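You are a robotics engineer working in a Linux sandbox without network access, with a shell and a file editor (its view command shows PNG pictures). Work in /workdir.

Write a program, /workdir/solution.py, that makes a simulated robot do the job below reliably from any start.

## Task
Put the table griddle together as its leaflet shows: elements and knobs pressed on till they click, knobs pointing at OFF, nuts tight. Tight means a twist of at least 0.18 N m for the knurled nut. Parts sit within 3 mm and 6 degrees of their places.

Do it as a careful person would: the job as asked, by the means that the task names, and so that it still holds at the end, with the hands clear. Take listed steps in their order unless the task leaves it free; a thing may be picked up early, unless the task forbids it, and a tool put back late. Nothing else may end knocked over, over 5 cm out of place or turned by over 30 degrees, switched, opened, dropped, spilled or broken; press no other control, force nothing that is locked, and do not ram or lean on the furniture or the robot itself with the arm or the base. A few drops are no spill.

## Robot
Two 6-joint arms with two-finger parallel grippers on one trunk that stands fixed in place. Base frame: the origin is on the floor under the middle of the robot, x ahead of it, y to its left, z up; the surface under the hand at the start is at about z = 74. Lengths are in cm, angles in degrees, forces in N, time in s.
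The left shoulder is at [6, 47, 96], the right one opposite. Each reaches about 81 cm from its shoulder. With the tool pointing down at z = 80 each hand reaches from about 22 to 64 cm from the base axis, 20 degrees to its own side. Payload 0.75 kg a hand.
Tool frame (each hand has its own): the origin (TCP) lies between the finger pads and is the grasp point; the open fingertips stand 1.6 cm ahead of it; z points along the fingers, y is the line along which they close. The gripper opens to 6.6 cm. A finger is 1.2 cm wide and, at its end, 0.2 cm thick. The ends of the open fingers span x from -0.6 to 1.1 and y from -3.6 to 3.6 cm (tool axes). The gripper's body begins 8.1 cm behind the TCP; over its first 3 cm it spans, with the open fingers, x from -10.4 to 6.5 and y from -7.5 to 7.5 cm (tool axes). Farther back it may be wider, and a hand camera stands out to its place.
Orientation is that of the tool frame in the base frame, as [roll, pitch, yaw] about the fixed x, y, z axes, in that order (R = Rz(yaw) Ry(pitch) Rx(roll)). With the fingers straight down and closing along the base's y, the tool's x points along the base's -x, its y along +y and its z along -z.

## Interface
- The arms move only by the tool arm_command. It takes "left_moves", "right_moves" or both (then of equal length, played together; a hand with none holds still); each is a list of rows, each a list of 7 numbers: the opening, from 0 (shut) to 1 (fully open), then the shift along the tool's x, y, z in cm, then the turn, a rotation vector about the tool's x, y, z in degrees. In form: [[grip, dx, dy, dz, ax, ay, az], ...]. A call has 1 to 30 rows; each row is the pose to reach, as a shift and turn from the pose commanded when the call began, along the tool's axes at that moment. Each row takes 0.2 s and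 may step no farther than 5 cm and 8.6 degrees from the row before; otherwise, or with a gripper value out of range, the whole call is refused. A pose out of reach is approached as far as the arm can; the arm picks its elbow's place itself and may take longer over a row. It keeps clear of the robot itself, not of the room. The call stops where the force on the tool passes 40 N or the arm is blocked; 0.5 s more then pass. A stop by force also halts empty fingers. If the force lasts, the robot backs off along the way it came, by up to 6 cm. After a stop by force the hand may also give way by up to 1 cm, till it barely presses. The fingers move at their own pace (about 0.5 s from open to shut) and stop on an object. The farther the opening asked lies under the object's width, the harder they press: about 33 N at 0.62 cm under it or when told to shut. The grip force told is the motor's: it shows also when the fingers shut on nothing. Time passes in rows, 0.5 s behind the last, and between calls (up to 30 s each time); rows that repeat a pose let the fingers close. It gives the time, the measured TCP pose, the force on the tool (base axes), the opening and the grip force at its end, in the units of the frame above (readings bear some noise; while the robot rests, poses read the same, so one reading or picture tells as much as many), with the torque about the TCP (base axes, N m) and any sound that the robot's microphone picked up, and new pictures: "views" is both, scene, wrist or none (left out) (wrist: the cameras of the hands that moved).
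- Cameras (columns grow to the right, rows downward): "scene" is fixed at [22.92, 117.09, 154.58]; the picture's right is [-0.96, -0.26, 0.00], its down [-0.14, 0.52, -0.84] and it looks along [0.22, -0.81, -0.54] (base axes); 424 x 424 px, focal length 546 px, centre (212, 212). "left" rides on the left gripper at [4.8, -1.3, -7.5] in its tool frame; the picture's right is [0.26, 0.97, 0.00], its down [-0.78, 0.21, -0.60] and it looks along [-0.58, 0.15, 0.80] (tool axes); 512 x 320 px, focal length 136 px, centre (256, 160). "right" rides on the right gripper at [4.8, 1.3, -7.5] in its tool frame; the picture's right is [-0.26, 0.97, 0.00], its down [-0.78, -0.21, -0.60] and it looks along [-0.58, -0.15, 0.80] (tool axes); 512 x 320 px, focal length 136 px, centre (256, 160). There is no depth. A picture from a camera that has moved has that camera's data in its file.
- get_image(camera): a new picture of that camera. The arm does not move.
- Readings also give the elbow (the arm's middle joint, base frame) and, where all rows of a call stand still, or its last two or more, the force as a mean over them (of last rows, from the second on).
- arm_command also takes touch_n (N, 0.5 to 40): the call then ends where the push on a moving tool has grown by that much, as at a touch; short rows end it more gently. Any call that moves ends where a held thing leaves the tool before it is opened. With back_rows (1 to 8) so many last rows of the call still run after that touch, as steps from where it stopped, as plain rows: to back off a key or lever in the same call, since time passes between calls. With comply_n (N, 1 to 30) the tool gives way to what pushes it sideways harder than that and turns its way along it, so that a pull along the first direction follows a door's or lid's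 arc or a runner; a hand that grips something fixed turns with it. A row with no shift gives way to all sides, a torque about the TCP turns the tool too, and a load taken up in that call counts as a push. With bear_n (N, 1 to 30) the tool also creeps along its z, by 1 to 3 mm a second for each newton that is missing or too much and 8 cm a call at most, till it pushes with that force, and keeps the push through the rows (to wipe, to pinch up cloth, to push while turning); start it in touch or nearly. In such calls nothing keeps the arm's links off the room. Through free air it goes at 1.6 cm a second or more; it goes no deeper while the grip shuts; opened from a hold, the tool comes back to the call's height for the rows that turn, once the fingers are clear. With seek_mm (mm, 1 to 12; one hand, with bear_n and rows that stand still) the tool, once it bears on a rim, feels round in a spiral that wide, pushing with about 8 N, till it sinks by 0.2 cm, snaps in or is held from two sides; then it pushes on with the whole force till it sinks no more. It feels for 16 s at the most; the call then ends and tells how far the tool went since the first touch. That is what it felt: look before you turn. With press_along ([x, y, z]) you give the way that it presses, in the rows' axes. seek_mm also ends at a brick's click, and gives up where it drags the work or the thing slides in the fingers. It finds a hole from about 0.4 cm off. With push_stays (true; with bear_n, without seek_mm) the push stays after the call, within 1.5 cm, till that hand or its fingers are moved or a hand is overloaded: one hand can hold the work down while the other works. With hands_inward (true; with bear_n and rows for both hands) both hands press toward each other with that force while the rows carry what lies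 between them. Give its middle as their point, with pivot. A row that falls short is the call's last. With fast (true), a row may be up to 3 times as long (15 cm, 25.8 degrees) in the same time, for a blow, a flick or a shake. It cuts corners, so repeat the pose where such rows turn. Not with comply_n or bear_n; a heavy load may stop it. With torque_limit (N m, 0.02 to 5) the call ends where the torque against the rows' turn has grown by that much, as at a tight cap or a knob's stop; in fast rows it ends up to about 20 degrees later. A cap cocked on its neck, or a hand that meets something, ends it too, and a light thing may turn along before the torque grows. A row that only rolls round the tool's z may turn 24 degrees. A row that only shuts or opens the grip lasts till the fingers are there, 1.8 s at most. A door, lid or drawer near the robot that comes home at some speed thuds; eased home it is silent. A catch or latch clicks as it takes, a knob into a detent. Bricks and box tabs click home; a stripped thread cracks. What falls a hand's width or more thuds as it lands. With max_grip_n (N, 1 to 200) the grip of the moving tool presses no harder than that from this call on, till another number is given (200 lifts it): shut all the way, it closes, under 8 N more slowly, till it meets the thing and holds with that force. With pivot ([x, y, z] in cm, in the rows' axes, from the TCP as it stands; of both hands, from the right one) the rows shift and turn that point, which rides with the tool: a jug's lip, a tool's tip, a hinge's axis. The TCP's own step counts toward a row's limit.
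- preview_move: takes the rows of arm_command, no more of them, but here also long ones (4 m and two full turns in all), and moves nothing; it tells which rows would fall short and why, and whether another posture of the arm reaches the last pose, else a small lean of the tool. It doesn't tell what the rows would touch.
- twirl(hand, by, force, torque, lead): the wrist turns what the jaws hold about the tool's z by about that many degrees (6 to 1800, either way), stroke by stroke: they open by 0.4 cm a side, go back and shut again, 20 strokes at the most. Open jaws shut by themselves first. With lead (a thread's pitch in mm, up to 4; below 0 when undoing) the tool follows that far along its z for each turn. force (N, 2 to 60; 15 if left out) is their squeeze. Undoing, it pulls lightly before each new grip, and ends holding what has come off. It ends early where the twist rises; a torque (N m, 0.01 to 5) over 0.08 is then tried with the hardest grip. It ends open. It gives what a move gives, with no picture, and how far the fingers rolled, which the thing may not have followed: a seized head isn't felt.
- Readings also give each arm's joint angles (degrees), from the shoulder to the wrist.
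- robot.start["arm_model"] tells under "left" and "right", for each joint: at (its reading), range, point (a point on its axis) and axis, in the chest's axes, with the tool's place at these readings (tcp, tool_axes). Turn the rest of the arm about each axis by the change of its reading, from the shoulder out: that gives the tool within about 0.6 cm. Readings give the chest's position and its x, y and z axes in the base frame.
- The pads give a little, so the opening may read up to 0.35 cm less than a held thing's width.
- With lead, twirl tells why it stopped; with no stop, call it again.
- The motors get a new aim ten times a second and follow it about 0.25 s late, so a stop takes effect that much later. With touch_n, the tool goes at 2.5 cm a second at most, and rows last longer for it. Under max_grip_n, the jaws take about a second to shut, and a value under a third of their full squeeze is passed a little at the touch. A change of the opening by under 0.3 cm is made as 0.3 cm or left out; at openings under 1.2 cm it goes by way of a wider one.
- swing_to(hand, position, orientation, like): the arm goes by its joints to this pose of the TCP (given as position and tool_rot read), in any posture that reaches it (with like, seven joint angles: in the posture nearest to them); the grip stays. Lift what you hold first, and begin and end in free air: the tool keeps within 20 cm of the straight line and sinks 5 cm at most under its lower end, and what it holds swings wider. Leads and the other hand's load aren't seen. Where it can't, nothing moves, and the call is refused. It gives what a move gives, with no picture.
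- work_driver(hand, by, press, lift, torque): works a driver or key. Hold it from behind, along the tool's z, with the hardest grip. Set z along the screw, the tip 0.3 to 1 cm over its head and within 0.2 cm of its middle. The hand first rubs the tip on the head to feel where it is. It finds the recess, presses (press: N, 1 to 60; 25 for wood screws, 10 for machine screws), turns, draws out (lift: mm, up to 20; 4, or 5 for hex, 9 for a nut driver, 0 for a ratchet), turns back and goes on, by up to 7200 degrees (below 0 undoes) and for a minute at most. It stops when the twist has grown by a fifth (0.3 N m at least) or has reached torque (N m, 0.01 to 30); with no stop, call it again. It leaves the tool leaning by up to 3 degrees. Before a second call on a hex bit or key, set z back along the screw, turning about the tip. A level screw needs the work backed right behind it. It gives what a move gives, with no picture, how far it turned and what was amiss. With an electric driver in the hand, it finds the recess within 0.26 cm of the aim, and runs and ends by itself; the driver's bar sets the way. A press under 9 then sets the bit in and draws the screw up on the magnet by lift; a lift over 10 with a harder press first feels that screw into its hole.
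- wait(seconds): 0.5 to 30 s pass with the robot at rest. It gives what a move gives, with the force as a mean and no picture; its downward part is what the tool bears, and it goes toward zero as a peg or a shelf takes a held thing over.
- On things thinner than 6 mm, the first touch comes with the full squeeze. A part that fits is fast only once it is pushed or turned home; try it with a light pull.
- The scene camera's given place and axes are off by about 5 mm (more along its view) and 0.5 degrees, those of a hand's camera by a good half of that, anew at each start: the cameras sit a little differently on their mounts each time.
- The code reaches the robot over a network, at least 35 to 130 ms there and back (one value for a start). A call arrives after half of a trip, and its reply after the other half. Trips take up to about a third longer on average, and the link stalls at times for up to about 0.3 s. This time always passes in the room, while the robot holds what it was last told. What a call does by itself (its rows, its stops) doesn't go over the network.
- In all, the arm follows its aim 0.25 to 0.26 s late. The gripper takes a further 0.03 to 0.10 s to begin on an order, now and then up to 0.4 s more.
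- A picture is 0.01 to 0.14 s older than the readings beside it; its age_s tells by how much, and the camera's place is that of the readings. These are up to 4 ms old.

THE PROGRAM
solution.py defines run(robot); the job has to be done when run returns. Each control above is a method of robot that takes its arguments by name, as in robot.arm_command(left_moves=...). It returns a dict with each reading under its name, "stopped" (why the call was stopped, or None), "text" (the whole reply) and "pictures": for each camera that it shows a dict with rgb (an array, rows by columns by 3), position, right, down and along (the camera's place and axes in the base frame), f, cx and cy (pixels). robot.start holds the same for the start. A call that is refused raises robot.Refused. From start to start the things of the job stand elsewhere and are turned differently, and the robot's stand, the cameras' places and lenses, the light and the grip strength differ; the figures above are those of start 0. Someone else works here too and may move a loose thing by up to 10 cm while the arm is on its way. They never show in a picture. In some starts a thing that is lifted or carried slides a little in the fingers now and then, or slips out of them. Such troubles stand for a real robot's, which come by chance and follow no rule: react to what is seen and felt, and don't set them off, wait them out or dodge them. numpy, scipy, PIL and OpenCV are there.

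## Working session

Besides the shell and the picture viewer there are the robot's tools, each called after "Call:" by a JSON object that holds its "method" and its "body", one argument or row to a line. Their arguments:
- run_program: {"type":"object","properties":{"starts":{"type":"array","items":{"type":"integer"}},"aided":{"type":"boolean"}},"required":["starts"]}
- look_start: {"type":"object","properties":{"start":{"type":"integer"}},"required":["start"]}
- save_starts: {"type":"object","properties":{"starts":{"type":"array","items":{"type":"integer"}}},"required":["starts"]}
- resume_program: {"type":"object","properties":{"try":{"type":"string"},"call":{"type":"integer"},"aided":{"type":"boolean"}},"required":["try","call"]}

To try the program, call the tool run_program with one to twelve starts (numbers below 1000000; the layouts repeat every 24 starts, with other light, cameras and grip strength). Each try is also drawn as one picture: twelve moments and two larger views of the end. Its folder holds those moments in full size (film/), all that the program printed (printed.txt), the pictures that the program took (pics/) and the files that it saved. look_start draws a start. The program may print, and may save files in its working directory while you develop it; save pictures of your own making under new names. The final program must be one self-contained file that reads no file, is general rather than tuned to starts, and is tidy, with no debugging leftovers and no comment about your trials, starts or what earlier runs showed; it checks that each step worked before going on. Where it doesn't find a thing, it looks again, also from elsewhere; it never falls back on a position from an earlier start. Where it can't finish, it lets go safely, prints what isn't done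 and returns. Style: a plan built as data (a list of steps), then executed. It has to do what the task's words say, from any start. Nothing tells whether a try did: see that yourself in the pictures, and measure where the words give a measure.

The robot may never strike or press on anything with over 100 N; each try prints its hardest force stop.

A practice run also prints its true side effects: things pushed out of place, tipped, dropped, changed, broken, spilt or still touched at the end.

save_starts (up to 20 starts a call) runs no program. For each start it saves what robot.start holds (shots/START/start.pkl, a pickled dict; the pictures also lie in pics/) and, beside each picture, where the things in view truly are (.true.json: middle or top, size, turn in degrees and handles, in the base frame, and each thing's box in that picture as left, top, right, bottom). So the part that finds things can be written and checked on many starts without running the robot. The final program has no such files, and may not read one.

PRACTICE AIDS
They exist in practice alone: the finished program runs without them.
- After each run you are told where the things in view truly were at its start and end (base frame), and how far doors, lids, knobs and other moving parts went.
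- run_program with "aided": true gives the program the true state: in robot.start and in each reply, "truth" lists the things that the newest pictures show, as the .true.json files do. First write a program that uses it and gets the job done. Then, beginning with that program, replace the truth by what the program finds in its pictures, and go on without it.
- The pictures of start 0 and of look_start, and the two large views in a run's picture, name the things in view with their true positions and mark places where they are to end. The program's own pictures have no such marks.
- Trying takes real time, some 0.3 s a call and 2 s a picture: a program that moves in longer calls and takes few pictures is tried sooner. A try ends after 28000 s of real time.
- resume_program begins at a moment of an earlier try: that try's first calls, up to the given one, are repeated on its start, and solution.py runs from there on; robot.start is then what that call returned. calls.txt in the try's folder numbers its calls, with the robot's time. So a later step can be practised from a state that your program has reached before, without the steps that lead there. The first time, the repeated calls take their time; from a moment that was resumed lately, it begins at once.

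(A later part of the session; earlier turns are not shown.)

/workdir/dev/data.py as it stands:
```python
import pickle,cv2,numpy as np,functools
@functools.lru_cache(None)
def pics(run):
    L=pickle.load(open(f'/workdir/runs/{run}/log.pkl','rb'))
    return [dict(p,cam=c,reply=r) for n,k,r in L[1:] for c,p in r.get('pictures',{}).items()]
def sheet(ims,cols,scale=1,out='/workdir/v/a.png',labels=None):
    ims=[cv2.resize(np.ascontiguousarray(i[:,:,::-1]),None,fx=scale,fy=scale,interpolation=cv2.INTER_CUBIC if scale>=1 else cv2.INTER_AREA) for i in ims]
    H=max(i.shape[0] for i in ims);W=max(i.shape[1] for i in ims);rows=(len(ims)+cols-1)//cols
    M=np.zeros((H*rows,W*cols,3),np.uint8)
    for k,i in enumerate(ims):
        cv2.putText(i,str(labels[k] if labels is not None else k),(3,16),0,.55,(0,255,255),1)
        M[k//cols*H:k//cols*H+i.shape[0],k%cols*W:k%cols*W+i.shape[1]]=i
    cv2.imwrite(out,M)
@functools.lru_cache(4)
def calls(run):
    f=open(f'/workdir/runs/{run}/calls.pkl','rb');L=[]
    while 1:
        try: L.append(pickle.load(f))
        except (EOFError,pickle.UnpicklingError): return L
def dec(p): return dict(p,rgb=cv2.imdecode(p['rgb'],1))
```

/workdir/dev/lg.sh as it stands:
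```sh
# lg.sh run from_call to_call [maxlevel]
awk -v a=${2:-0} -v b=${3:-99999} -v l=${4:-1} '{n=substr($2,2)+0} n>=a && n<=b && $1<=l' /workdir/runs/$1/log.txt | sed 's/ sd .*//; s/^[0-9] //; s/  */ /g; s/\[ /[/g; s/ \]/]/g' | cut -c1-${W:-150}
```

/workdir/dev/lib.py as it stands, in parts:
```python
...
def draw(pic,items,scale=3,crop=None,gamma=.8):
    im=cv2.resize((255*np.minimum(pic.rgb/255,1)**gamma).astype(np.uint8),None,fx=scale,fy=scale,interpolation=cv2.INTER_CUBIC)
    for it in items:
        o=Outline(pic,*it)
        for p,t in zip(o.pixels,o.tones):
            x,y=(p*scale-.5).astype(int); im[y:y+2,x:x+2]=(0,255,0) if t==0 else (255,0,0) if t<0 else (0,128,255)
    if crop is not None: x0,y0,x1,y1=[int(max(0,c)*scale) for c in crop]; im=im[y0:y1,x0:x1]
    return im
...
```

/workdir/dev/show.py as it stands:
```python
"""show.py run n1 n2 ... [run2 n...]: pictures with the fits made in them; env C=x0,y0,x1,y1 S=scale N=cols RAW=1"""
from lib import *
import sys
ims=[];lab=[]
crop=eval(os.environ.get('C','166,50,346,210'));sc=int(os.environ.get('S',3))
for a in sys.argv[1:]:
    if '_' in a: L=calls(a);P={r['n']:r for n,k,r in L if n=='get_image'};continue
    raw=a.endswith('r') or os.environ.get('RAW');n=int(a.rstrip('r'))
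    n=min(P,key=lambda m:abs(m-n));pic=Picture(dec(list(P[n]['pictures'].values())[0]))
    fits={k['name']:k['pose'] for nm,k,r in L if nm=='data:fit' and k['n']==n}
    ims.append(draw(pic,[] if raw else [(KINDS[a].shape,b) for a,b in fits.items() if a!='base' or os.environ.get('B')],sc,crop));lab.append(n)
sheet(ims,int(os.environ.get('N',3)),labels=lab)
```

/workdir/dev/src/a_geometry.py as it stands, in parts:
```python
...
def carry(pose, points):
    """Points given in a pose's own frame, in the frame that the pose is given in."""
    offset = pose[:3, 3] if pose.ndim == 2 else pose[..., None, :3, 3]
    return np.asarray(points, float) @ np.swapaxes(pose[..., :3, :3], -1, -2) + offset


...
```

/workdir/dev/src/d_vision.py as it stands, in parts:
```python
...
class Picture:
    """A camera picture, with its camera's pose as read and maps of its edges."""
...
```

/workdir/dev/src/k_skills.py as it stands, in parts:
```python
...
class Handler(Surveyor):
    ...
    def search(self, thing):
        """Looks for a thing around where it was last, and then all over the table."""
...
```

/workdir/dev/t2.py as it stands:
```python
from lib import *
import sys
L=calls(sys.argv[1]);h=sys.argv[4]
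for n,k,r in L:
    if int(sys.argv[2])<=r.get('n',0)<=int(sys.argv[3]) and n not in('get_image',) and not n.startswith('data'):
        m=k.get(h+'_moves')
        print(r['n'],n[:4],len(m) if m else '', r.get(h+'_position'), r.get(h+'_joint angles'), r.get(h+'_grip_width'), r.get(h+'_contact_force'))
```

```bash
cd /workdir/dev; W=150 sh lg.sh 028_start44 0 9999 1 | awk '/step 15/{p=1} p' | grep -v "choose\|gripped" | sed 's/offset \[[^]]*\]//' | head -100
```

```text
[619 1202s] == step 15 cpu 59.59
[619 1202s] pick short guard right [60.58 -45.67 74.6] lean 24.0 skew 0 [1.53 30.81 99.37 -2.38 27.05 11.01]
[633 1235s] weave 0 [-0.8 0.1 1.26] [0.9 1.5 1.3]
[634 1240s] slot 0 [0.49 0.19 0.54] [-4.6 -9.4 7.]
[636 1244s] slot end [0.49 0.06 0.49] [1.8 3.9 9.3]
[641 1250s] CHECK short guard seated 0.51 astray 0.71 share 0.7 [-0.23 -0.06 0.45] [4.63 -4.11 -0.2] False
[643 1253s] CHECK short guard seated 0.49 astray 0.63 share 0.69 [-0.09 -0.25 0.76] [1.62 -3.54 1.1] False
[645 1257s] CHECK short guard seated 0.67 astray 0.83 share 0.69 [0.01 -0.14 0.59] [1.53 -4.58 0.81] False
[647 1262s] CHECK short guard seated 0.44 astray 0.54 share 0.61 [-0.01 -0.15 0.61] [2.28 -4.88 0.06] False
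[647 1262s] TROUBLE the short guard does not sit right
[652 1274s] pick short guard left [41.53 5.21 79.34] lean 0.0 skew 0 [-50.89 41.77 65.85 4.16 69.03 -50.28]
[666 1301s] weave 0 [-0.66 -0.1 0.56] [-3.9 6.6 2.1]
[667 1305s] slot 0 [0.54 -0.06 0.45] [-6.5 7.3 14.]
[669 1315s] weave 1 [-1.21 0. 1.05] [-0.6 1.3 6.2]
[670 1320s] slot 1 [-0.75 -0.35 0.4] [-3.9 1.5 8.2]
[672 1325s] slot end [-1.04 -0.15 -0.16] [-0.1 -0.8 9.8]
[677 1331s] CHECK short guard seated 0.76 astray 0.51 share 0.69 [-0.15 -0.86 0.73] [3.66 4.12 0.91] False
[677 1331s] == step 16 cpu 62.67
[677 1331s] pick short guard right [45.22 -44.58 74.6] lean 0.0 skew 0 [2.19 23.58 108.9 4. 48.45 6.51]
[690 1362s] weave 0 [-0.72 0.03 0.87] [-3. -0.6 0.3]
[691 1366s] slot 0 [0.23 0.16 0.74] [-7.8 -5.1 17.6]
[693 1376s] weave 1 [-1.15 -0.01 1.41] [-0.6 -0.3 5.9]
[694 1381s] slot 1 [0.12 0.16 0.06] [-4.8 -1.2 10.3]
[696 1386s] slot end [0.07 0.05 0.05] [0.4 0.9 11.5]
[701 1391s] CHECK short guard seated 0.61 astray 0.62 share 0.69 [-0.11 0.06 -0.01] [1.81 -2.56 0.15] True
[701 1391s] == step 17 cpu 63.73
[701 1391s] pick long guard right [53.13 -41.93 74.6] lean 6.0 skew 0 [5.28 32.25 93.08 2.53 49.71 10.52]
[714 1420s] weave 0 [-1.07 -0.03 1.39] [-4.9 -3.1 -0.4]
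[715 1424s] slot 0 [0.32 -0.02 0.11] [-8.6 -7.7 4.3]
[717 1429s] slot end [0.37 0.07 0.1] [5.2 4.3 13.]
[722 1435s] CHECK long guard seated 0.53 astray 0.53 share 0.53 [-0.02 0.04 -0.06] [-0.67 -0.18 0.03] True
[722 1435s] == step 18 cpu 64.77
[722 1435s] pick grease cup right [64.94 -29.67 74.] lean 18.0 skew 0 [16.64 54.52 58.85 -2.24 50.35 17.81]
[735 1461s] peck 0  at [0.04 -0.08 0.5 -0.27 -0.3 0.28] sunk 0.2 of 0.33
[736 1465s] peck 1  at [0.19 0.06 0.29 0.16 -0.48 -0.48] sunk 0.41 of 0.33
[736 1465s] sink 0 [0.19 0.06 0.29 0.16 -0.48 -0.48] drop 0 [-2.4 -2.9 14.1]
[737 1466s] sink 2 [0.46 0.07 0.04 0.44 -0.46 -0.37] drop 0 [1.2 -0.7 14.6]
[742 1471s] CHECK grease cup seated 0.37 astray 0.39 share 0.79 [0.07 0.09 -0.44] [2.11 -1.25 1.63] False
[744 1474s] CHECK grease cup seated 0.43 astray 0.68 share 0.82 [0.08 -0.46 -0.21] [19.03 -0.88 0.67] False
[746 1478s] CHECK grease cup seated 0.43 astray 0.55 share 1.0 [0.02 -0.33 -0.22] [21.24 0.66 1.19] False
[748 1484s] CHECK grease cup seated 0.38 astray 0.61 share 1.0 [0.03 -0.27 -0.38] [23.84 0.24 0.57] False
[748 1484s] TROUBLE the grease cup does not sit right
[752 1491s] pick grease cup right [31.89 -17.63 79.27] lean 18.0 skew 0 [42.88 25.96 101.03 10.65 60.69 39.41]
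[766 1521s] peck 0  at [0.19 -0. 0.54 0.33 -0.02 0.15] sunk 0.16 of 0.33
[767 1524s] peck 1  at [-0.06 -0.01 -0.22 -0.37 0.07 0.16] sunk 0.92 of 0.33
[767 1524s] sink 0 [-0.06 -0.01 -0.22 -0.37 0.07 0.16] drop 0 [1. 0.4 2.2]
[772 1529s] CHECK grease cup seated 0.59 astray 0.81 share 0.79 [-0.05 0.04 -0.77] [1.81 -0.45 0.1] False
[774 1534s] CHECK grease cup seated 0.59 astray 0.75 share 0.81 [0.01 -0.01 -0.57] [4.21 -6.2 -0.91] False
[776 1538s] CHECK grease cup seated 0.55 astray 0.78 share 1.0 [0.05 0.12 -0.76] [6.07 -2.64 -0.02] False
[778 1544s] CHECK grease cup seated 0.54 astray 0.77 share 1.0 [-0.03 0.07 -0.83] [5.35 -1.27 0.] False
[778 1544s] TROUBLE the grease cup does not sit right
[782 1551s] pick grease cup right [32.41 -17.89 78.84] lean 0.0 skew 0 [51.15 21.98 108.73 -5.89 50.84 -29.71]
[794 1569s] SLID True 0.57 0.68 3.13 [-0.24 -0.03 0.34 -1.7 -3.76 0.27]
[795 1573s] peck 0  at [0.09 0.05 0.38 0.03 -0.21 0.22] sunk 0.32 of 0.33
[796 1576s] peck 1  at [-0.08 0.14 0.23 0.05 0.08 0.] sunk 0.47 of 0.33
[796 1576s] sink 0 [-0.08 0.14 0.23 0.05 0.08 0.] drop 0 [-1.7 -0.2 12.]
[797 1577s] sink 2 [-0.04 0.31 -0.07 0.26 0. 0.04] drop 0 [-2.6 0.8 12.4]
[802 1582s] CHECK grease cup seated 0.48 astray 0.64 share 0.85 [-0.12 -0.01 -0.05] [0.15 -14.71 -1.54] False
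[804 1585s] CHECK grease cup seated 0.52 astray 0.57 share 0.79 [-0.01 -0.1 0.3] [2.31 -9.68 -0.21] False
[806 1589s] CHECK grease cup seated 0.53 astray 0.58 share 1.0 [-0.12 0.08 -0.03] [-0.32 -9.27 -0.4] False
[808 1595s] CHECK grease cup seated 0.54 astray 0.57 share 1.0 [-0.18 0.01 -0.16] [-0.08 -9.76 -0.05] False
[808 1595s] TROUBLE the grease cup does not sit right
[812 1602s] pick grease cup right [32.49 -17.77 78.95] lean 12.0 skew 0 [54.86 36.22 87.34 -10.76 80.24 -28.56]
[825 1624s] peck 0  at [-0.01 0.1 0.23 0.05 0.1 -0.31] sunk 0.47 of 0.33
[825 1624s] sink 0 [-0.01 0.1 0.23 0.05 0.1 -0.31] drop 0 [-1.9 -1.4 12.5]
[826 1625s] sink 2 [-0.02 0.27 -0.08 0.16 0.02 -0.06] drop 0 [-2.1 0.2 10.6]
[831 1630s] CHECK grease cup seated 0.54 astray 0.57 share 1.0 [0.12 -0.05 0.08] [-0.77 1.17 -0.22] True
[831 1630s] == step 19 cpu 72.7
[831 1630s] pick knob left [50.59 35.18 74.] lean 18.0 skew 0 [-18.35 31.28 107.75 18.17 26.19 -36.17]
[847 1665s] peck 0  at [-0.21 -0.16 0.9 -0.43 -0.13 -0.05] sunk -0.0 of 0.36
[848 1668s] peck 1  at [-0.32 -0.14 0.9 -0.63 -0.04 -0.26] sunk 0.0 of 0.36
[849 1672s] peck 2  at [-0.01 -0.06 0.22 -0.22 0.14 -0.03] sunk 0.68 of 0.36
[850 1673s] press 10 [0.01 -0.02 0.1] [4.1 -7.8 10.8]
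[851 1675s] press 16 [0.01 -0.01 0.1] [3.8 -7.6 15.9]
[852 1676s] SAID arm_command ['heard: snap']
[852 1676s] press 21 [0.03 -0.02 0.03] [5.9 -12.2 18.9]
[857 1682s] CHECK knob seated 0.83 astray 0.82 share 1.0 [0.08 0.04 0.01] [-1.11 0.8 -0.26] True
[857 1682s] == step 20 cpu 73.83
[857 1682s] pick knob left [32.47 32.96 74.] lean 6.0 skew 0 [-29.65 20.88 126.62 4.5 39.45 11.82]
[871 1709s] peck 0  at [-0.05 0.01 0.17 -0. -0.12 0.07] sunk 0.73 of 0.36
[872 1710s] press 10 [-0.04 0.01 0.04] [4.2 -6. 14.3]
[873 1712s] SAID arm_command ['heard: snap']
[873 1712s] press 16 [-0.01 -0.02 -0.03] [2.1 -3.4 18.5]
[878 1717s] CHECK knob seated 0.78 astray 0.76 share 1.0 [0.01 0.05 0.11] [-0.27 0.3 -0.02] True
[878 1717s] == step 21 cpu 74.97
[878 1717s] pick knob left [61.46 35.09 74.] lean 6.0 skew 0 [-11.66 53.77 60.43 -1.42 61.82 32.68]
[893 1748s] peck 0  at [0.08 0.04 0.08 0.07 0.04 0.08] sunk 0.82 of 0.36
[894 1749s] press 10 [0.09 0.05 0.03] [2.4 -2.9 14.9]
[895 1751s] SAID arm_command ['heard: snap']
[895 1751s] press 16 [0.1 0.03 -0.03] [3. -6.1 20.4]
[900 1757s] CHECK knob seated 0.78 astray 0.78 share 1.0 [-0.01 0.08 -0.02] [-1.06 0.56 1.11] True
[900 1757s] == step 22 cpu 76.16
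[929 1813s] base moved [55.54 -7.29 73.82] -98.68 [0.95 -0.53 -0.18 -1.78 -0.33 -0.08]
[929 1813s] == step 23 cpu 76.91
[929 1813s] pick pin block right [32.79 -43.86 74.] lean 6.0 skew 0 [10.41 16.02 137.11 -8.14 29.9 -65.35]
[937 1826s] set down pin block [35.7 -11.9 74.] 0.24
[940 1836s] landed [0.15 0.05 0.21]
[945 1841s] == step 24 cpu 77.61
```

View /workdir/runs/028_start44/film.png

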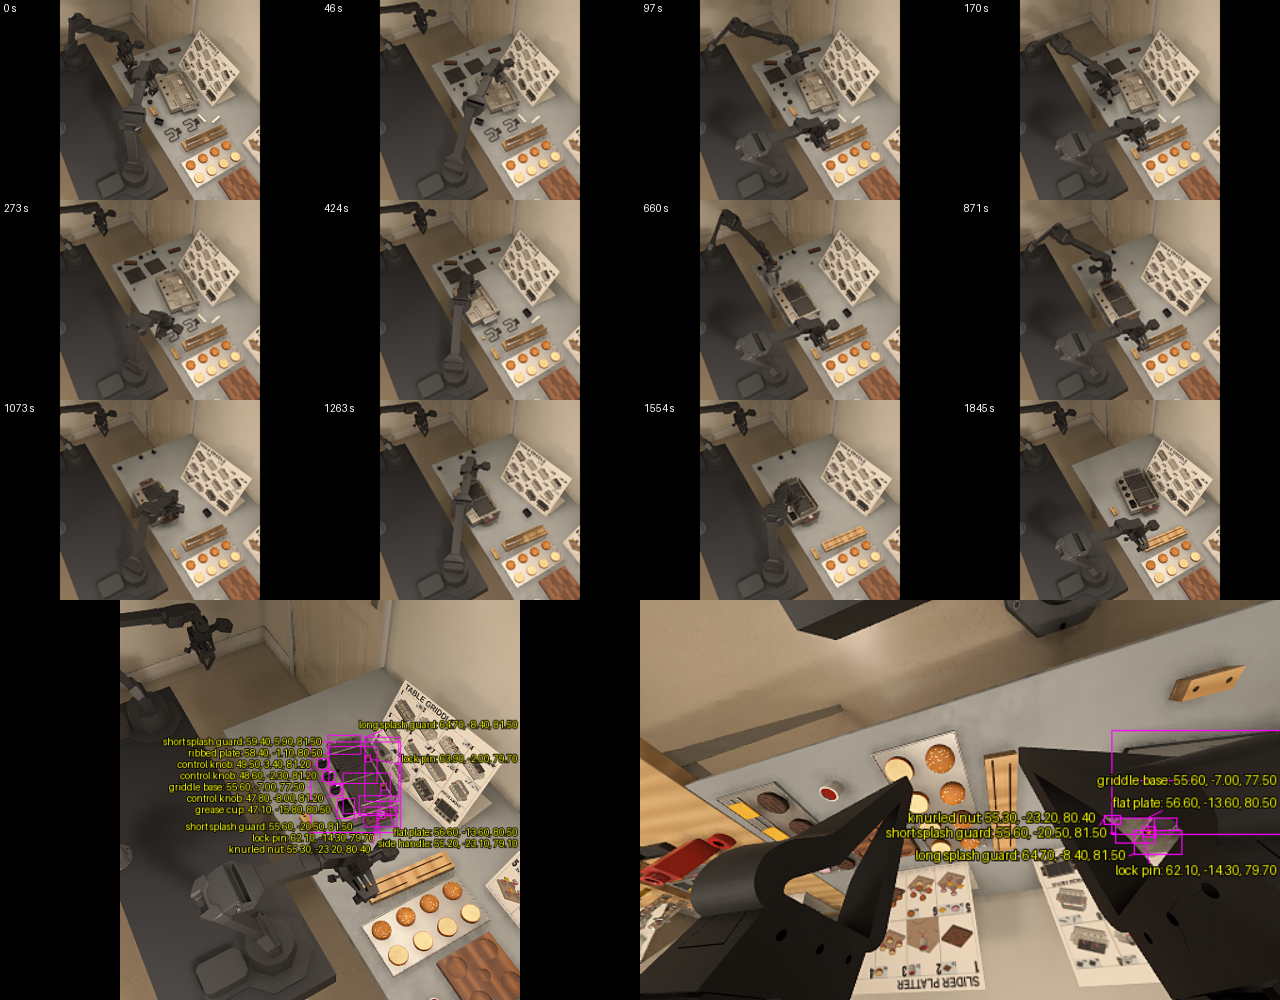

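```bash
cd /workdir/dev; sed -n '/^def base_shape/,/^def element/p' src/c_parts.py | head -60; grep -n "def cup_shape" -A12 src/c_parts.py; cat > t5.py <<'EOF'
from lib import *
ims=[];lab=[]
for run in ('028_start44','028_start46'):
    L=calls(run);P={r['n']:r for n,k,r in L if n=='get_image'}
    c=[]
    ncup=[k['n'] for nm,k,r in L if nm=='data:fit' and k['name']=='grease cup' and k['n']>600][0]
    for nm,k,r in L:
        if nm=='data:fit' and k['name']=='base' and k['n']<ncup:
            p=carry(k['pose'],np.array([9.99,-7.045,5.5]));px=p[:2]/p[2]*136+(256,160)
            if p[2]>0 and 40<px[0]<470 and 35<px[1]<(125 if 110<px[0]<420 else 260): c.append((p[2],k['n'],px))
    c.sort(key=lambda x:x[0]);last=[]
    for d,n,px in c:
        if any(abs(n-m)<12 for m in last) or len(last)>=4: continue
        last.append(n);pic=Picture(dec(list(P[n]['pictures'].values())[0]));x,y=np.clip(px.astype(int),50,(462,270))
        ims.append(draw(pic,[],3,(x-50,y-50,x+50,y+50)));lab.append(n)
sheet(ims,4,labels=lab)
EOF
timeout 200 python t5.py
```

```text
def base_shape():
    shape = Shape(step=0.3)
    shape.rect(-14.1, 14.1, -9.85, 9.85, DECK)
    shape.rect(-14.1, 14.1, -9.85, 9.85, 1.6, BRIGHT)
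    shape.rect(-12.6, 12.6, -4.255, 8.35, DECK)
    shape.rect(-12.6, 12.6, -3.65, 6.745, FLOOR, weight=0.5)
    shape.rect(-12.58, 12.58, 8.93, 9.28, DECK, DARK)
    shape.rect(7.31, 12.67, -8.845, -5.245, DECK)
    shape.rect(7.31, 12.67, -8.845, -5.245, WELL, weight=0.5)
    for solid in ((-14.1, 14.1, -9.85, 9.85, 1.6, FLOOR), (-14.1, 14.1, -9.85, -4.255, 1.6, WELL),
                  (-14.1, 7.31, -9.85, -4.255, 1.6, DECK), (6, 14.1, -9.85, -8.845, 1.6, DECK),
                  (6, 14.1, -5.245, -4.255, 1.6, DECK), (12.67, 14.1, -9.85, -4.255, 1.6, DECK),
                  (-14.1, 14.1, 8.35, 9.85, 1.6, DECK), (-14.1, 14.1, 6.745, 9.85, 1.6, LEDGE),
                  (-14.1, 14.1, -4.8, -3.65, 1.6, LEDGE), (-0.107, 0.107, -4.255, 8.35, 1.6, 5.74)):
        shape.solid(*solid)
    for y in (-3.65, 6.745):
        shape.line((-12.6, y, LEDGE), (12.6, y, LEDGE))
    for side in (-1, 1):
        bay = side * BAY
        shape.solid(side * 12.6, side * 14.1, -5.0, 9.85, 1.6, DECK)
        shape.line((side * 0.107, -4.255, 5.74), (side * 0.107, 8.35, 5.74))
        shape.rect(*sorted((side * 13.17, side * 13.54)), -4.02, 8.12, DECK, DARK)
        shape.rect(bay - 3.65, bay + 3.65, -2.5, -0.68, 2.8, weight=0.3)
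        shape.rect(bay - 3.83, bay + 3.83, -2.69, -0.49, 2.8, weight=0.3)
        shape.box(bay - 1.88, bay + 1.88, 4.06, 6.23, FLOOR, SOCKET)
        shape.rect(bay - 0.35, bay + 0.35, 7.2, 7.9, LEDGE, DARK, 2)
        for end in (-1, 1):
            shape.cylinder(bay + end * 0.9, 5.155, 0.23, SOCKET, 4.05, DARK, 0.6, 1)
            shape.cylinder(side * STUD, MIDDLE + end * 3.2, 0.29, BRACKET, 5.1, weight=0.5)
        shape.cylinder(side * STUD, MIDDLE, 0.3, BRACKET, 6.9, weight=0.5)
        shape.solid(side * 14.1, side * 17.55, -2.7, 6.8, 4.1, BRACKET)
        shape.line((side * 17.55, -2.7, BRACKET), (side * 17.55, 6.8, BRACKET))
        for y in (-2.7, 6.8):
            shape.line((side * 14.1, y, BRACKET), (side * 17.55, y, BRACKET))
    for x, y in SPINDLES:
        shape.ring(x, y, 5.9, 0.915, DARK, 2)
        shape.rect(x - 0.13, x + 0.13, -5.7, -5.2, DECK, DARK)
        shape.cylinder(x, y, 0.3, DECK, 6.78, weight=0.5)
    return shape


def slab_shape(x, y, height, tone=EITHER, holes=(), hole_tone=EITHER, step=0.25):
    shape = Shape(tone, step)
    shape.box(-x, x, -y, y, 0, height, foot=1 if tone else 0.5)
    for hole in holes:
        shape.ring(0, hole, height, 0.345, hole_tone, 1.5)
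    return shape


def plate_shape(ribbed):
    shape = slab_shape(6.145, 6.225, 0.58, DARK, (5.52,), step=0.3)
    shape.box(-1.68, 1.68, -5.98, -5.4, 0.58, 2.6)
    for x in np.arange(-4, 5) * 1.263 if ribbed else ():
        shape.tube((x, -4.2, 0.66), (x, 4.2, 0.66), 0.08, weight=0.1)
    return shape


def element_shape():
115:def cup_shape():
116-    shape = slab_shape(2.6, 1.7, 2.8, DARK, step=0.2)
117-    shape.rect(-2.34, 2.34, -1.44, 1.44, 2.8)
118-    return shape
119-
120-
121-def knob_shape():
122-    """The pointer lies along y."""
123-    shape = Shape(DARK, 0.2)
124-    shape.cylinder(0, 0, 1.7, 0, 0.9, foot=1)
125-    shape.box(-0.45, 0.45, -1.565, 1.565, 0.9, 2.33)
126-    shape.rect(-0.157, 0.157, 0.27, 1.47, 2.4, BRIGHT, 2)
127-    return shape
```

View /workdir/v/a.png

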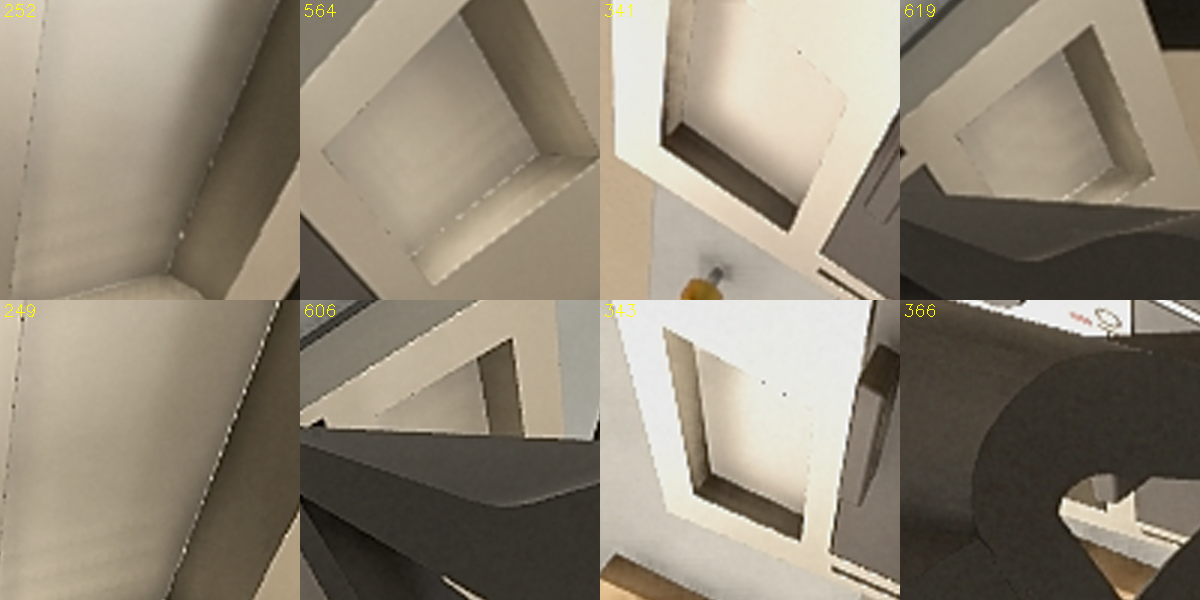

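```bash
cd /workdir/dev; cat > pecks.py <<'EOF'
import sys,re,glob,collections
S=collections.defaultdict(list)
for pat in sys.argv[1:]:
  for f in sorted(glob.glob(f'/workdir/runs/{pat}*/log.txt')):
    cur=None
    for l in open(f):
        m=re.search(r'\] pick (.*?) (left|right)',l)
        if m: name=m[1];cur=None
        m=re.search(r'peck (\d+) .* sunk (\S+)',l)
        if m:
            if m[1]=='0': cur=[];S[name].append(cur)
            cur.append(round(float(m[2])*100))
for k,v in S.items(): print(k,' '.join(','.join(map(str,c if len(c)<8 else c[:3]+['..%d'%len(c)]+c[-1:])) for c in v))
EOF
python pecks.py 026 027 028; W=190 sh lg.sh 028_start47 0 9999 2 | awk '/step 9/{p=1} p' | grep -v "roll call\|candidates" | tail -42
```

```text
ceramic rest 68 66 62 53 57 61 47 66 0,-28,-17,..20,-43 55 72 26,53 74 68 70 67 45 68 58
heating element 56 55 48 58 -8,55 54 54 56 55 58 59 52 -8,54 58 -21,55 60 56 57
ribbed plate 64 11,71 0,0,56 66 65 7,39 64 31,32,64 5,6,61
flat plate 15,13,15,37 61 58 28,31,61 40 59 73 39 34 60
lock pin 101 5,92 14,76,15,80 89 85 88 107 67 -5,102 10,74 85 57 1,77 104 98 98 64
side handle 86 102 103 92 108 87 109 93 -42,90 100 94 105 98 116
knurled nut 53 99,99,97,90,88 42 49 55 4,57 -6,54 47 56 49 55 51
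short guard -7,11,7,..20,-24 -8,100,72 -3,-3,-2,-3,-3,87
long guard 66
grease cup 20,41 16,92 32,47 47 99 95 17,103 113 15,24,23,104 17,105 102 90 96 105 98 92 20,99 92 15,16,16,..9,97 51 11,93 91 111
knob 0,0,68 73 82
[354 618s] == step 9 cpu 53.92
[354 618s] choose 0.13 [(1.0, 'right'), (0.1, 'left')]
[354 618s] pick lock pin left [53.89 31.97 74.] lean 6.0 skew 0 [-16.92 40.47 85.33 -0.21 50.83 3.31]
[356 622s] measure lock pin q 0.44 share 1.0 surprise 1.54 [-0.49 0.04 0.08 0.35 -0.21 5.19]
[356 622s] TROUBLE the lock pin is not seen where it should be
[364 636s] close look lock pin 0.5 [53.98 31.7]
[368 642s] close look lock pin 0.48 [53.57 34.05]
[390 669s] close look lock pin 0.49 [53.7 31.66]
[394 676s] close look lock pin 0.44 [53.26 30.25]
[413 698s] FOUND lock pin [44.92 -40.52 74.76] 90.0
[413 698s] choose 0.13 [(1.0, 'right'), (inf, None)]
[413 698s] pick lock pin right [51.75 -30.82 74.] lean 18.0 skew 0 [23.29 33.59 100.55 -16.91 32.26 45.12]
[415 705s] measure lock pin q 0.73 share 1.0 surprise 0.65 [0.14 0.09 -0.01 0.08 0.11 -2.75]
[417 707s] measure lock pin q 0.73 share 1.0 surprise 0.37 [0. 0.01 0.01 0.11 -0.08 -0.03]
[419 712s] gripped 1.49 of 1.56 [-0.01 0.07 -0.1 0.12 -0.06 0.07]
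[421 714s] measure lock pin q 0.79 share 0.46 surprise 0.57 [0. 0.04 0.03 0.28 -0.06 -0.03]
[423 720s] measure lock pin q 0.73 share 0.46 surprise 0.36 [0.01 0.01 -0.01 0.24 -0.17 -0.06]
[423 720s] measure base q 0.77 share 0.18 surprise 0.79 [0.28 -0.09 -0.04 -0.05 -0.04 0.08]
[425 723s] measure lock pin q 0.64 share 0.46 surprise 0.69 [0.02 0.03 -0. 0.43 -0.23 -0.08]
[425 723s] measure base q 0.77 share 0.18 surprise 0.45 [0.02 0. 0.01 -0.13 -0.11 -0.08]
[426 727s] peck 0 offset [0. 0.] at [0.05 0.06 1.06 0.01 -0.33 -0.09] sunk 0.64 of 0.45
[426 727s] sink 0 [0.05 0.06 1.06 0.01 -0.33 -0.09] drop 0 [1.7 1.2 2.7]
[427 729s] sink 2 [-0.02 -0.03 0.06 -0.26 0.25 0.34] drop 0 [-1.9 -3. 5.3]
[432 735s] measure base q 0.8 share 0.17 surprise 0.16 [0.01 -0. -0. -0.11 -0.15 0.02]
[432 735s] CHECK lock pin seated 0.57 astray 0.64 share 0.69 [0.04 -0.03 0.13] [-4.53 -1.58 0.83] False
[434 736s] measure base q 0.76 share 0.21 surprise 0.22 [-0.04 0.01 -0.06 -0.07 0.07 0.14]
[434 736s] CHECK lock pin seated 0.62 astray 0.63 share 0.72 [-0. -0.06 0.06] [0.51 0.43 -0.49] True
[434 736s] == step 10 cpu 63.57
[434 736s] choose 0.1 [(inf, None), (inf, None)]
[434 736s] STOPPED no grip takes the lock pin to its place
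```

```bash
cd /workdir/dev; W=190 sh lg.sh 028_start47 0 360 2 | grep "lock pin" | head -20;  C=206,60,306,160 S=3 N=4 python show.py 028_start47 356 356r 362r 364r 415 415r 388r 390r; grep -n "def pin_shape" -A12 src/c_parts.py; sed -n '/^class Outline/,/^def tint/p' src/d_vision.py
```

```text
[74 97s] candidates lock pin [(0.84, 36.2, 1.9), (0.73, 40.7, -10.2), (0.42, 46.9, -44.5)]
[140 242s] clear [('lock pin', 6.3)]
[140 242s] pick lock pin left [36.18 1.97 74.] lean 6.0 skew 0 [-56.36 47.5 71.36 2.27 58.03 -17.47]
[142 249s] measure lock pin q 0.82 share 1.0 surprise 0.69 [-0.05 0.25 -0.03 0.13 0.03 2.56]
[144 251s] measure lock pin q 0.78 share 1.0 surprise 0.73 [-0.01 -0.01 -0.05 0.23 0.01 0.1]
[148 257s] measure lock pin q 0.77 share 0.47 surprise 0.67 [-0.01 0.01 -0.02 0.62 0.3 -0.02]
[148 257s] set down lock pin [50.6 35.2 74.] 4.07
[150 263s] measure lock pin q 0.84 share 0.47 surprise 0.91 [-0.03 0.01 -0.02 0.92 0.6 -0.02]
[156 271s] measure lock pin q 0.31 share 1.0 surprise 4.96 [-0.71 -1.26 0.23 0.21 -0.55 -0.13]
[156 271s] TROUBLE the lock pin is not seen where it should be
[160 278s] candidates lock pin [(0.65, 53.9, 32.0)]
[160 278s] candidates lock pin []
[160 278s] FOUND lock pin [53.89 31.97 73.97] 0.05
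[160 278s] clear [('lock pin', 6.0)]
[160 278s] pick lock pin right [40.77 -10.21 74.] lean 0.0 skew 0 [46.26 44.28 77.37 1.39 58.75 44.61]
[163 285s] measure lock pin q 0.66 share 1.0 surprise 3.06 [-0.02 0.11 -0.16 -0.01 0.11 -17.83]
[165 288s] measure lock pin q 0.65 share 1.0 surprise 0.63 [-0.07 0.04 -0.03 0.05 0.02 -0.12]
[169 294s] measure lock pin q 0.69 share 0.45 surprise 1.11 [-0.12 0.03 0.02 0.15 1.65 -0.]
[169 294s] set down lock pin [51.8 -30.8 74.] 70.75
[171 298s] measure lock pin q 0.72 share 0.44 surprise 1.11 [-0.08 0.01 -0.06 0.28 1.41 -0.]
88:def pin_shape():
89-    shape = Shape(step=0.15)
90-    shape.cylinder(0, 0, 0.78, 1.72, 3.15, foot=1, chamfer=0.12)
91-    shape.cylinder(0, 0, 0.27, 0.2, 1.72, weight=0.4)
92-    return shape
93-
94-
95-def nut_shape():
96-    shape = Shape(step=0.2)
97-    shape.cylinder(0, 0, 1.25, 0, 1.3)
98-    shape.ring(0, 0, 1.3, 0.304, DARK, 2)
99-    return shape
100-
class Outline:
    """The edges of a shape as a picture should show them, at a pose in the camera's frame."""

    def __init__(self, picture, shape, pose, others=(), shaded=False):
        self.picture = picture
        seen = shape.seen_from(inverse(pose)[:3, 3], shaded)
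        ahead = carry(pose, seen[0])
        keep = (ahead[:, 2] > 1.5) & picture.shows(picture.project(ahead))
        for other, other_pose in others:
            back = inverse(other_pose)
            keep[keep] = ~other.hides(back[:3, 3], carry(back, ahead[keep]), 0.12)
        self.share = seen[3][keep].sum() / max(seen[3].sum(), 1e-9)
        self.points, self.tangents, self.tones, self.weights = (a[keep] for a in seen)
        self.place(pose)

    def place(self, pose):
        """Sets pixels, their normals and how they move with a twist in the shape's frame."""
        rot, ahead = pose[:3, :3], carry(pose, self.points)
        depth = np.maximum(ahead[:, 2], 0.5)[:, None, None]
        slope = (rot[:2] - ahead[:, :2, None] / depth * rot[2]) * self.picture.focal / depth
        along = unit(np.einsum("nij,nj->ni", slope, self.tangents))
        self.pixels = self.picture.project(ahead)
        self.normals = np.c_[along[:, 1], -along[:, 0]]
        self.motion = np.concatenate([slope, np.cross(self.points[:, None], slope) * RAD], axis=2)

    def channels(self):
        angle = np.arctan2(self.normals[:, 1], self.normals[:, 0]) + np.pi * (self.tones < 0)
        way = np.round(angle / (2 * np.pi) * DIRECTIONS).astype(np.int32) % DIRECTIONS
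        return np.where(self.tones == EITHER, DIRECTIONS + way % (DIRECTIONS // 2), way)

    def scores(self, twists, cell, most=220):
        """How well the outline lies on edges after each of many small twists."""
        pick = np.linspace(0, len(self.points) - 1, min(most, len(self.points))).astype(int)
        stack = self.picture.edge_map(cell)
        index = self.channels()[pick]
        for axis in (1, 0):
            length = stack.shape[2 - axis]
            place = twists.astype(np.float32) @ (self.motion[pick, axis].T / cell).astype(np.float32)
            place += (self.pixels[pick, axis] / cell).astype(np.float32)
            index = index * length + np.clip(place, 0, length - 1).astype(np.int32)
        weights = self.weights[pick] / self.weights[pick].sum() / 255
        return np.einsum("ij,j->i", stack.ravel().take(index), weights.astype(np.float32))

    def nearest_edges(self, width):
        """For each sample, the offset in pixels to the best edge near it, and its strength."""
        steps = np.arange(-np.ceil(2 * width) - 1.5, np.ceil(2 * width) + 1.6, 0.5)
        line = self.pixels[:, None] + steps[:, None] * self.normals[:, None]
        aside = (self.normals[:, ::-1] * (0.9, -0.9))[:, None]
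        profile = sum(sample(self.picture.rgb, line + k * aside) for k in (-1, 0, 1)) / 3
        slope = profile[:, 2:] - profile[:, :-2]
        tones = self.tones[:, None, None].astype(np.float32)
        slope = np.where(tones == EITHER, slope, np.maximum(slope * tones, 0))
        size = np.sqrt(np.einsum("ijk,ijk->ij", slope, slope) / 3)
        before, peak, after = size[:, :-2], size[:, 1:-1], size[:, 2:]
        real = (peak >= before) & (peak > after) & (peak > 0.3 * size.max(axis=1)[:, None])
        offsets = steps[2:-2] + 0.25 * (before - after) / np.minimum(before + after - 2 * peak, -1e-6)
        strength = np.maximum(peak - 1.2, 0) * real
        strength = strength / (strength + EDGE_LEVEL) * np.exp(-0.5 * (offsets / width) ** 2)
        pick = np.arange(len(size)), strength.argmax(axis=1)
        return np.where(strength[pick] > 0, offsets[pick], 0), strength[pick]


@dataclass
class Fit:
    """A shape's pose in the camera's frame, and how well the picture bears it out."""
    pose: np.ndarray
    covariance: np.ndarray
    quality: float = 0.0
    share: float = 0.0
    count: int = 0
    surprise: float = 0.0
    information: np.ndarray = None


def search(outline, covariance, rng, count=1500):
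    """Twists within the covariance that lay the outline on edges, the best first."""
    root = np.linalg.cholesky(covariance + 1e-9 * np.eye(6))
    motion = outline.motion.reshape(-1, 6) @ root
    gain, axes = np.linalg.eigh(motion.T @ motion / len(outline.points))
    gain, root = np.sqrt(np.maximum(gain, 1e-6)), root @ axes
    cells = [cell for cell in (4, 4, 2, 2, 1) if cell == 1 or gain[-1] > 1.2 * cell] + [1]
    guesses = rng.normal(size=(2 * count, 6)) * np.clip(gain / cells[0], 0.4, 1.2)
    guesses[0] = 0
    for cell in cells:
        scores = outline.scores(guesses @ root.T, cell) - 0.004 * (guesses ** 2).sum(axis=1)
        ranked = guesses[np.argsort(-scores)[:250]]
        _, first = np.unique(np.round(ranked * gain / (2.0 * cell)) @ 31.0 ** np.arange(6),
                             return_index=True)
        best = ranked[np.sort(first)[:30]]
        noise = rng.normal(size=(count, 6)) * np.minimum(0.5 * cell / gain, 0.6)
        guesses = np.vstack([best, best[(rng.random(count) ** 2 * len(best)).astype(int)] + noise])
    chosen = [best[0]]
    for guess in best[1:12]:
        if min(norm((guess - other) * gain) for other in chosen) > 2.0:
            chosen.append(guess)
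    return np.array(chosen[:3]) @ root.T


def refine(outline, pose, expected, covariance, widths=(1.6, 1.2, 0.9, 0.7, 0.7)):
    """Least squares on the nearest edges, held to the expected pose by its covariance."""
    if len(outline.points) < 8:
        return Fit(expected, covariance)
    prior = np.linalg.inv(covariance + 1e-9 * np.eye(6))
    noise = 0.4 ** 2 * (1 + len(outline.points) / 60)
    for width in widths:
        outline.place(pose)
        offsets, strength = outline.nearest_edges(width)
        slope = np.einsum("ni,nij->nj", outline.normals, outline.motion)
        weighted = slope.T * (strength * outline.weights / noise)
        information = weighted @ slope
        away = to_twist(inverse(expected) @ pose)
        step = np.linalg.solve(information + prior, weighted @ offsets - prior @ away)
        pose = pose @ from_twist(step)
    return Fit(pose, np.linalg.inv(information + prior),
               float(np.average(strength, weights=outline.weights)), outline.share,
               len(offsets), float(np.sqrt(away @ prior @ away)), information)


def locate(picture, shape, expected, covariance, others=(), shaded=False):
    """Fits a shape near its expected pose. Others are (shape, pose) pairs that may hide it."""
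    outline = Outline(picture, shape, expected, others, shaded)
    if len(outline.points) < 8:
        return Fit(expected, covariance)
    fits = []
    for twist in search(outline, covariance, np.random.default_rng(0)):
        pose = expected @ from_twist(twist)
        fits.append(refine(Outline(picture, shape, pose, others, shaded), pose, expected, covariance))
    return max(fits, key=lambda fit: fit.quality - 0.003 * fit.surprise ** 2)


def tint(picture, shape, pose):
```

View /workdir/v/a.png

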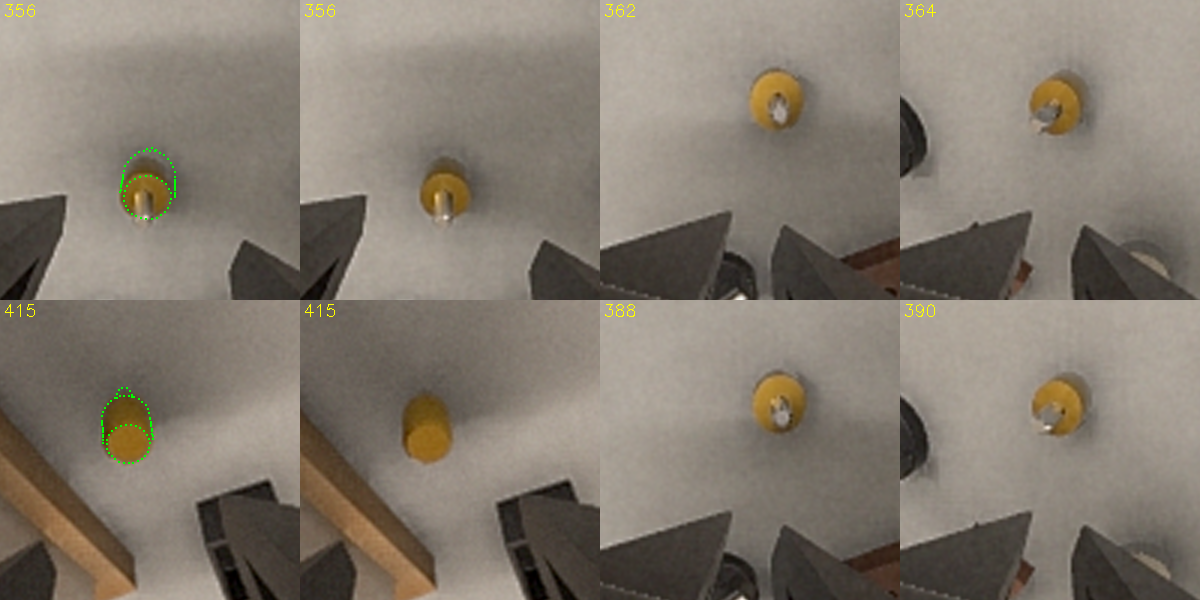

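```bash
cd /workdir/dev; W=190 sh lg.sh 028_start47 145 156 3; python t2.py 028_start47 149 156 left; for f in ../runs/02[5-8]_*/log.txt; do awk -v f=$(basename $(dirname $f)) '/set down lock pin/{p=1} p&&/measure lock pin/{m=$0} p&&/approach/{a=$0} p&&/landed/{sub(/.*approach/,"",a); sub(/lag.*F/,"F",a); print f, a; q=1; p=0; next} q&&/measure lock pin/{sub(/ sd.*/,""); sub(/.*lock pin/,""); print "      ", $0; q=0}' $f; done | sed 's/  */ /g' | paste - - | cut -c1-190
```

```text
[145 254s] approach [-0.03 0.07 -0.08 -0.04 -0.01 -0.02] lag [-0.08 0.37 -0.07 -0.17 0.26 0.11] F [0.2 -0.2 2.3]
[146 255s] gripped 1.49 of 1.56 [0.09 0.03 0.04 0.12 0.07 -0.09]
[148 257s] measure lock pin q 0.77 share 0.47 surprise 0.67 [-0.01 0.01 -0.02 0.62 0.3 -0.02]
[148 257s] set down lock pin [50.6 35.2 74.] 4.07
[150 263s] measure lock pin q 0.84 share 0.47 surprise 0.91 [-0.03 0.01 -0.02 0.92 0.6 -0.02]
[150 263s] roll call flat plate [(0.83, 0.62, 19)]
[150 263s] roll call knob [(0.83, 1.0, 14)]
[150 263s] roll call knob [(0.79, 1.0, 24)]
[150 263s] roll call knurled nut [(0.75, 0.86, 17)]
[151 266s] approach [-0.19 0.01 -0.17 0.05 0.57 0.04] lag [0.13 -0.64 0.21 0.24 0.02 -0.11] F [-4.8 1.4 14.7]
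[151 266s] landed [0.19 -0.01 0.17]
[156 271s] measure lock pin q 0.31 share 1.0 surprise 4.96 [-0.71 -1.26 0.23 0.21 -0.55 -0.13]
[156 271s] TROUBLE the lock pin is not seen where it should be
149 arm_ 24 [49.77, 35.7, 80.71] [13.2, 30.6, 0.0, 96.7, 3.8, 50.1, -25.3] 1.49 [-2.4, 0.7, 0.4]
151 arm_ 12 [50.2, 35.59, 77.71] [13.2, 34.0, 0.0, 97.7, 4.2, 44.0, -25.9] 1.49 [-4.8, 1.4, 14.7]
152 arm_ 2 [50.25, 35.53, 77.72] [13.2, 34.1, 0.0, 97.5, 4.3, 44.1, -25.9] 1.49 [1.0, -1.3, 2.3]
153 arm_ 2 [50.24, 35.53, 77.72] [13.2, 34.1, 0.0, 97.5, 4.3, 44.1, -25.9] 2.67 [1.2, -0.9, -0.7]
154 arm_ 6 [50.13, 35.56, 80.09] [13.2, 31.1, 0.0, 97.2, 4.0, 47.7, -25.5] 2.67 [0.4, -0.9, -3.5]
155 arm_ 2 [50.12, 35.61, 80.16] [13.2, 31.1, 0.0, 97.1, 3.8, 47.9, -25.4] 6.57 [0.8, 0.6, -3.5]
025_start26 [ 0.02 0.09 -0.02 0. 0.08 -0.25] F [-2.1 3.5 11.8]	 q 0.86 share 1.0 surprise 1.01 [ 0.04 -0.03 0.19 0.07 0.51 -0.18]
025_start26 [-0.12 0.03 0.06 0.02 0.28 0.11] F [-0.6 -1.7 12.7]	 q 0.75 share 1.0 surprise 0.82 [ 0.1 0.07 -0.03 -0.15 0.51 0.5 ]
025_start40 [ 0.11 -0.05 0.2 -0.04 -0.12 0.26] F [-2.2 -1.3 10.7]	 q 0.7 share 1.0 surprise 0.6 [ 0. 0.05 -0.12 -0.01 0.18 -0.8 ]
025_start40 [-0.02 0.08 0. 0.22 0.06 0.03] F [-3.2 5. 11.8]	 q 0.82 share 1.0 surprise 0.64 [-0.05 0.05 0.13 0.08 0.18 0.2 ]
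025_start43 [-0.03 -0.12 -0.15 -0.07 -0.04 -0.2 ] F [-3.5 -2. 10.4]	 q 0.84 share 1.0 surprise 0.97 [ 0.17 0.02 -0.03 0.21 0.5 0.95]
026_start44 [ 0.12 0.09 0.04 0.06 -0.28 0.25] F [-5.3 -2.5 20.3]	 q 0.85 share 1.0 surprise 0.36 [ 0.03 0.02 0.06 -0.21 0.02 0.08]
026_start46 [ 0.02 0.04 -0.05 0.12 0.02 -0.22] F [-2.3 2.3 13.3]	 q 0.86 share 1.0 surprise 0.65 [-0.07 0.02 0.09 0.1 0.36 0.16]
026_start47 [-0.13 0.06 -0.2 0.13 0.42 -0.01] F [-3.8 2. 10.7]	 q 0.82 share 1.0 surprise 1.05 [-0. -0.04 0.24 0.17 0.17 -0.06]
026_start47 [ 0. -0.03 -0.01 -0.25 0.04 0.11] F [-7.2 -2.7 12.3]	 q 0.78 share 1.0 surprise 0.56 [0.01 0.08 0.09 0.17 0.06 0.6 ]
027_start46 [-0.18 0.18 -0.15 0.58 0.28 -0. ] F [ 0. 0.9 13.2]	 q 0.81 share 1.0 surprise 1.01 [-0.02 0.09 0.03 -0.09 0.7 0.81]
027_start47 [-0.12 0.12 -0.14 0.02 0.13 0.04] F [-5.2 1.4 12.4]	 q 0.8 share 1.0 surprise 0.92 [-0.11 0.03 0.16 -0.32 0.07 -0.68]
027_start47 [ 0.04 0.14 0.08 -0.13 -0.16 -0.13] F [-2.7 -0.9 8.5]	 q 0.76 share 1.0 surprise 0.72 [ 0.01 -0.03 0.08 -0.04 0.49 0.43]
028_start44 [-0.01 0.06 0.08 -0.09 -0.08 0.2 ] F [-2.1 -1.2 13.9]	 q 0.85 share 1.0 surprise 0.58 [ 0.03 0.02 0.08 -0.35 0.01 -0.32]
028_start45 [-0.17 -0.09 -0.06 -0.44 0.41 -0.03] F [-1.6 -0.3 6.9]	 q 0.71 share 1.0 surprise 0.8 [-0.09 0.15 0.02 -0.15 -0.33 -0.18]
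028_start45 [-0.07 -0.03 0.04 0. 0.19 -0.04] F [-1.4 2.5 11. ]	 q 0.82 share 1.0 surprise 1.16 [-0.08 0.07 0.23 0.02 0.4 0.33]
028_start46 [ 0. 0. -0.1 0.24 -0.03 0.06] F [-2. 2.3 12.3]	 q 0.88 share 1.0 surprise 0.46 [0.03 0.01 0.07 0.17 0.22 0.23]
028_start47 [-0.19 0.01 -0.17 0.05 0.57 0.04] F [-4.8 1.4 14.7]	 q 0.31 share 1.0 surprise 4.96 [-0.71 -1.26 0.23 0.21 -0.55 -0.13]
028_start47 [-0.09 -0.01 0.05 -0.17 0.03 0.18] F [-2.6 -2.2 9.6]	 q 0.78 share 1.0 surprise 0.83 [-0.08 0.11 0.15 0.21 0.08 0.33]
```

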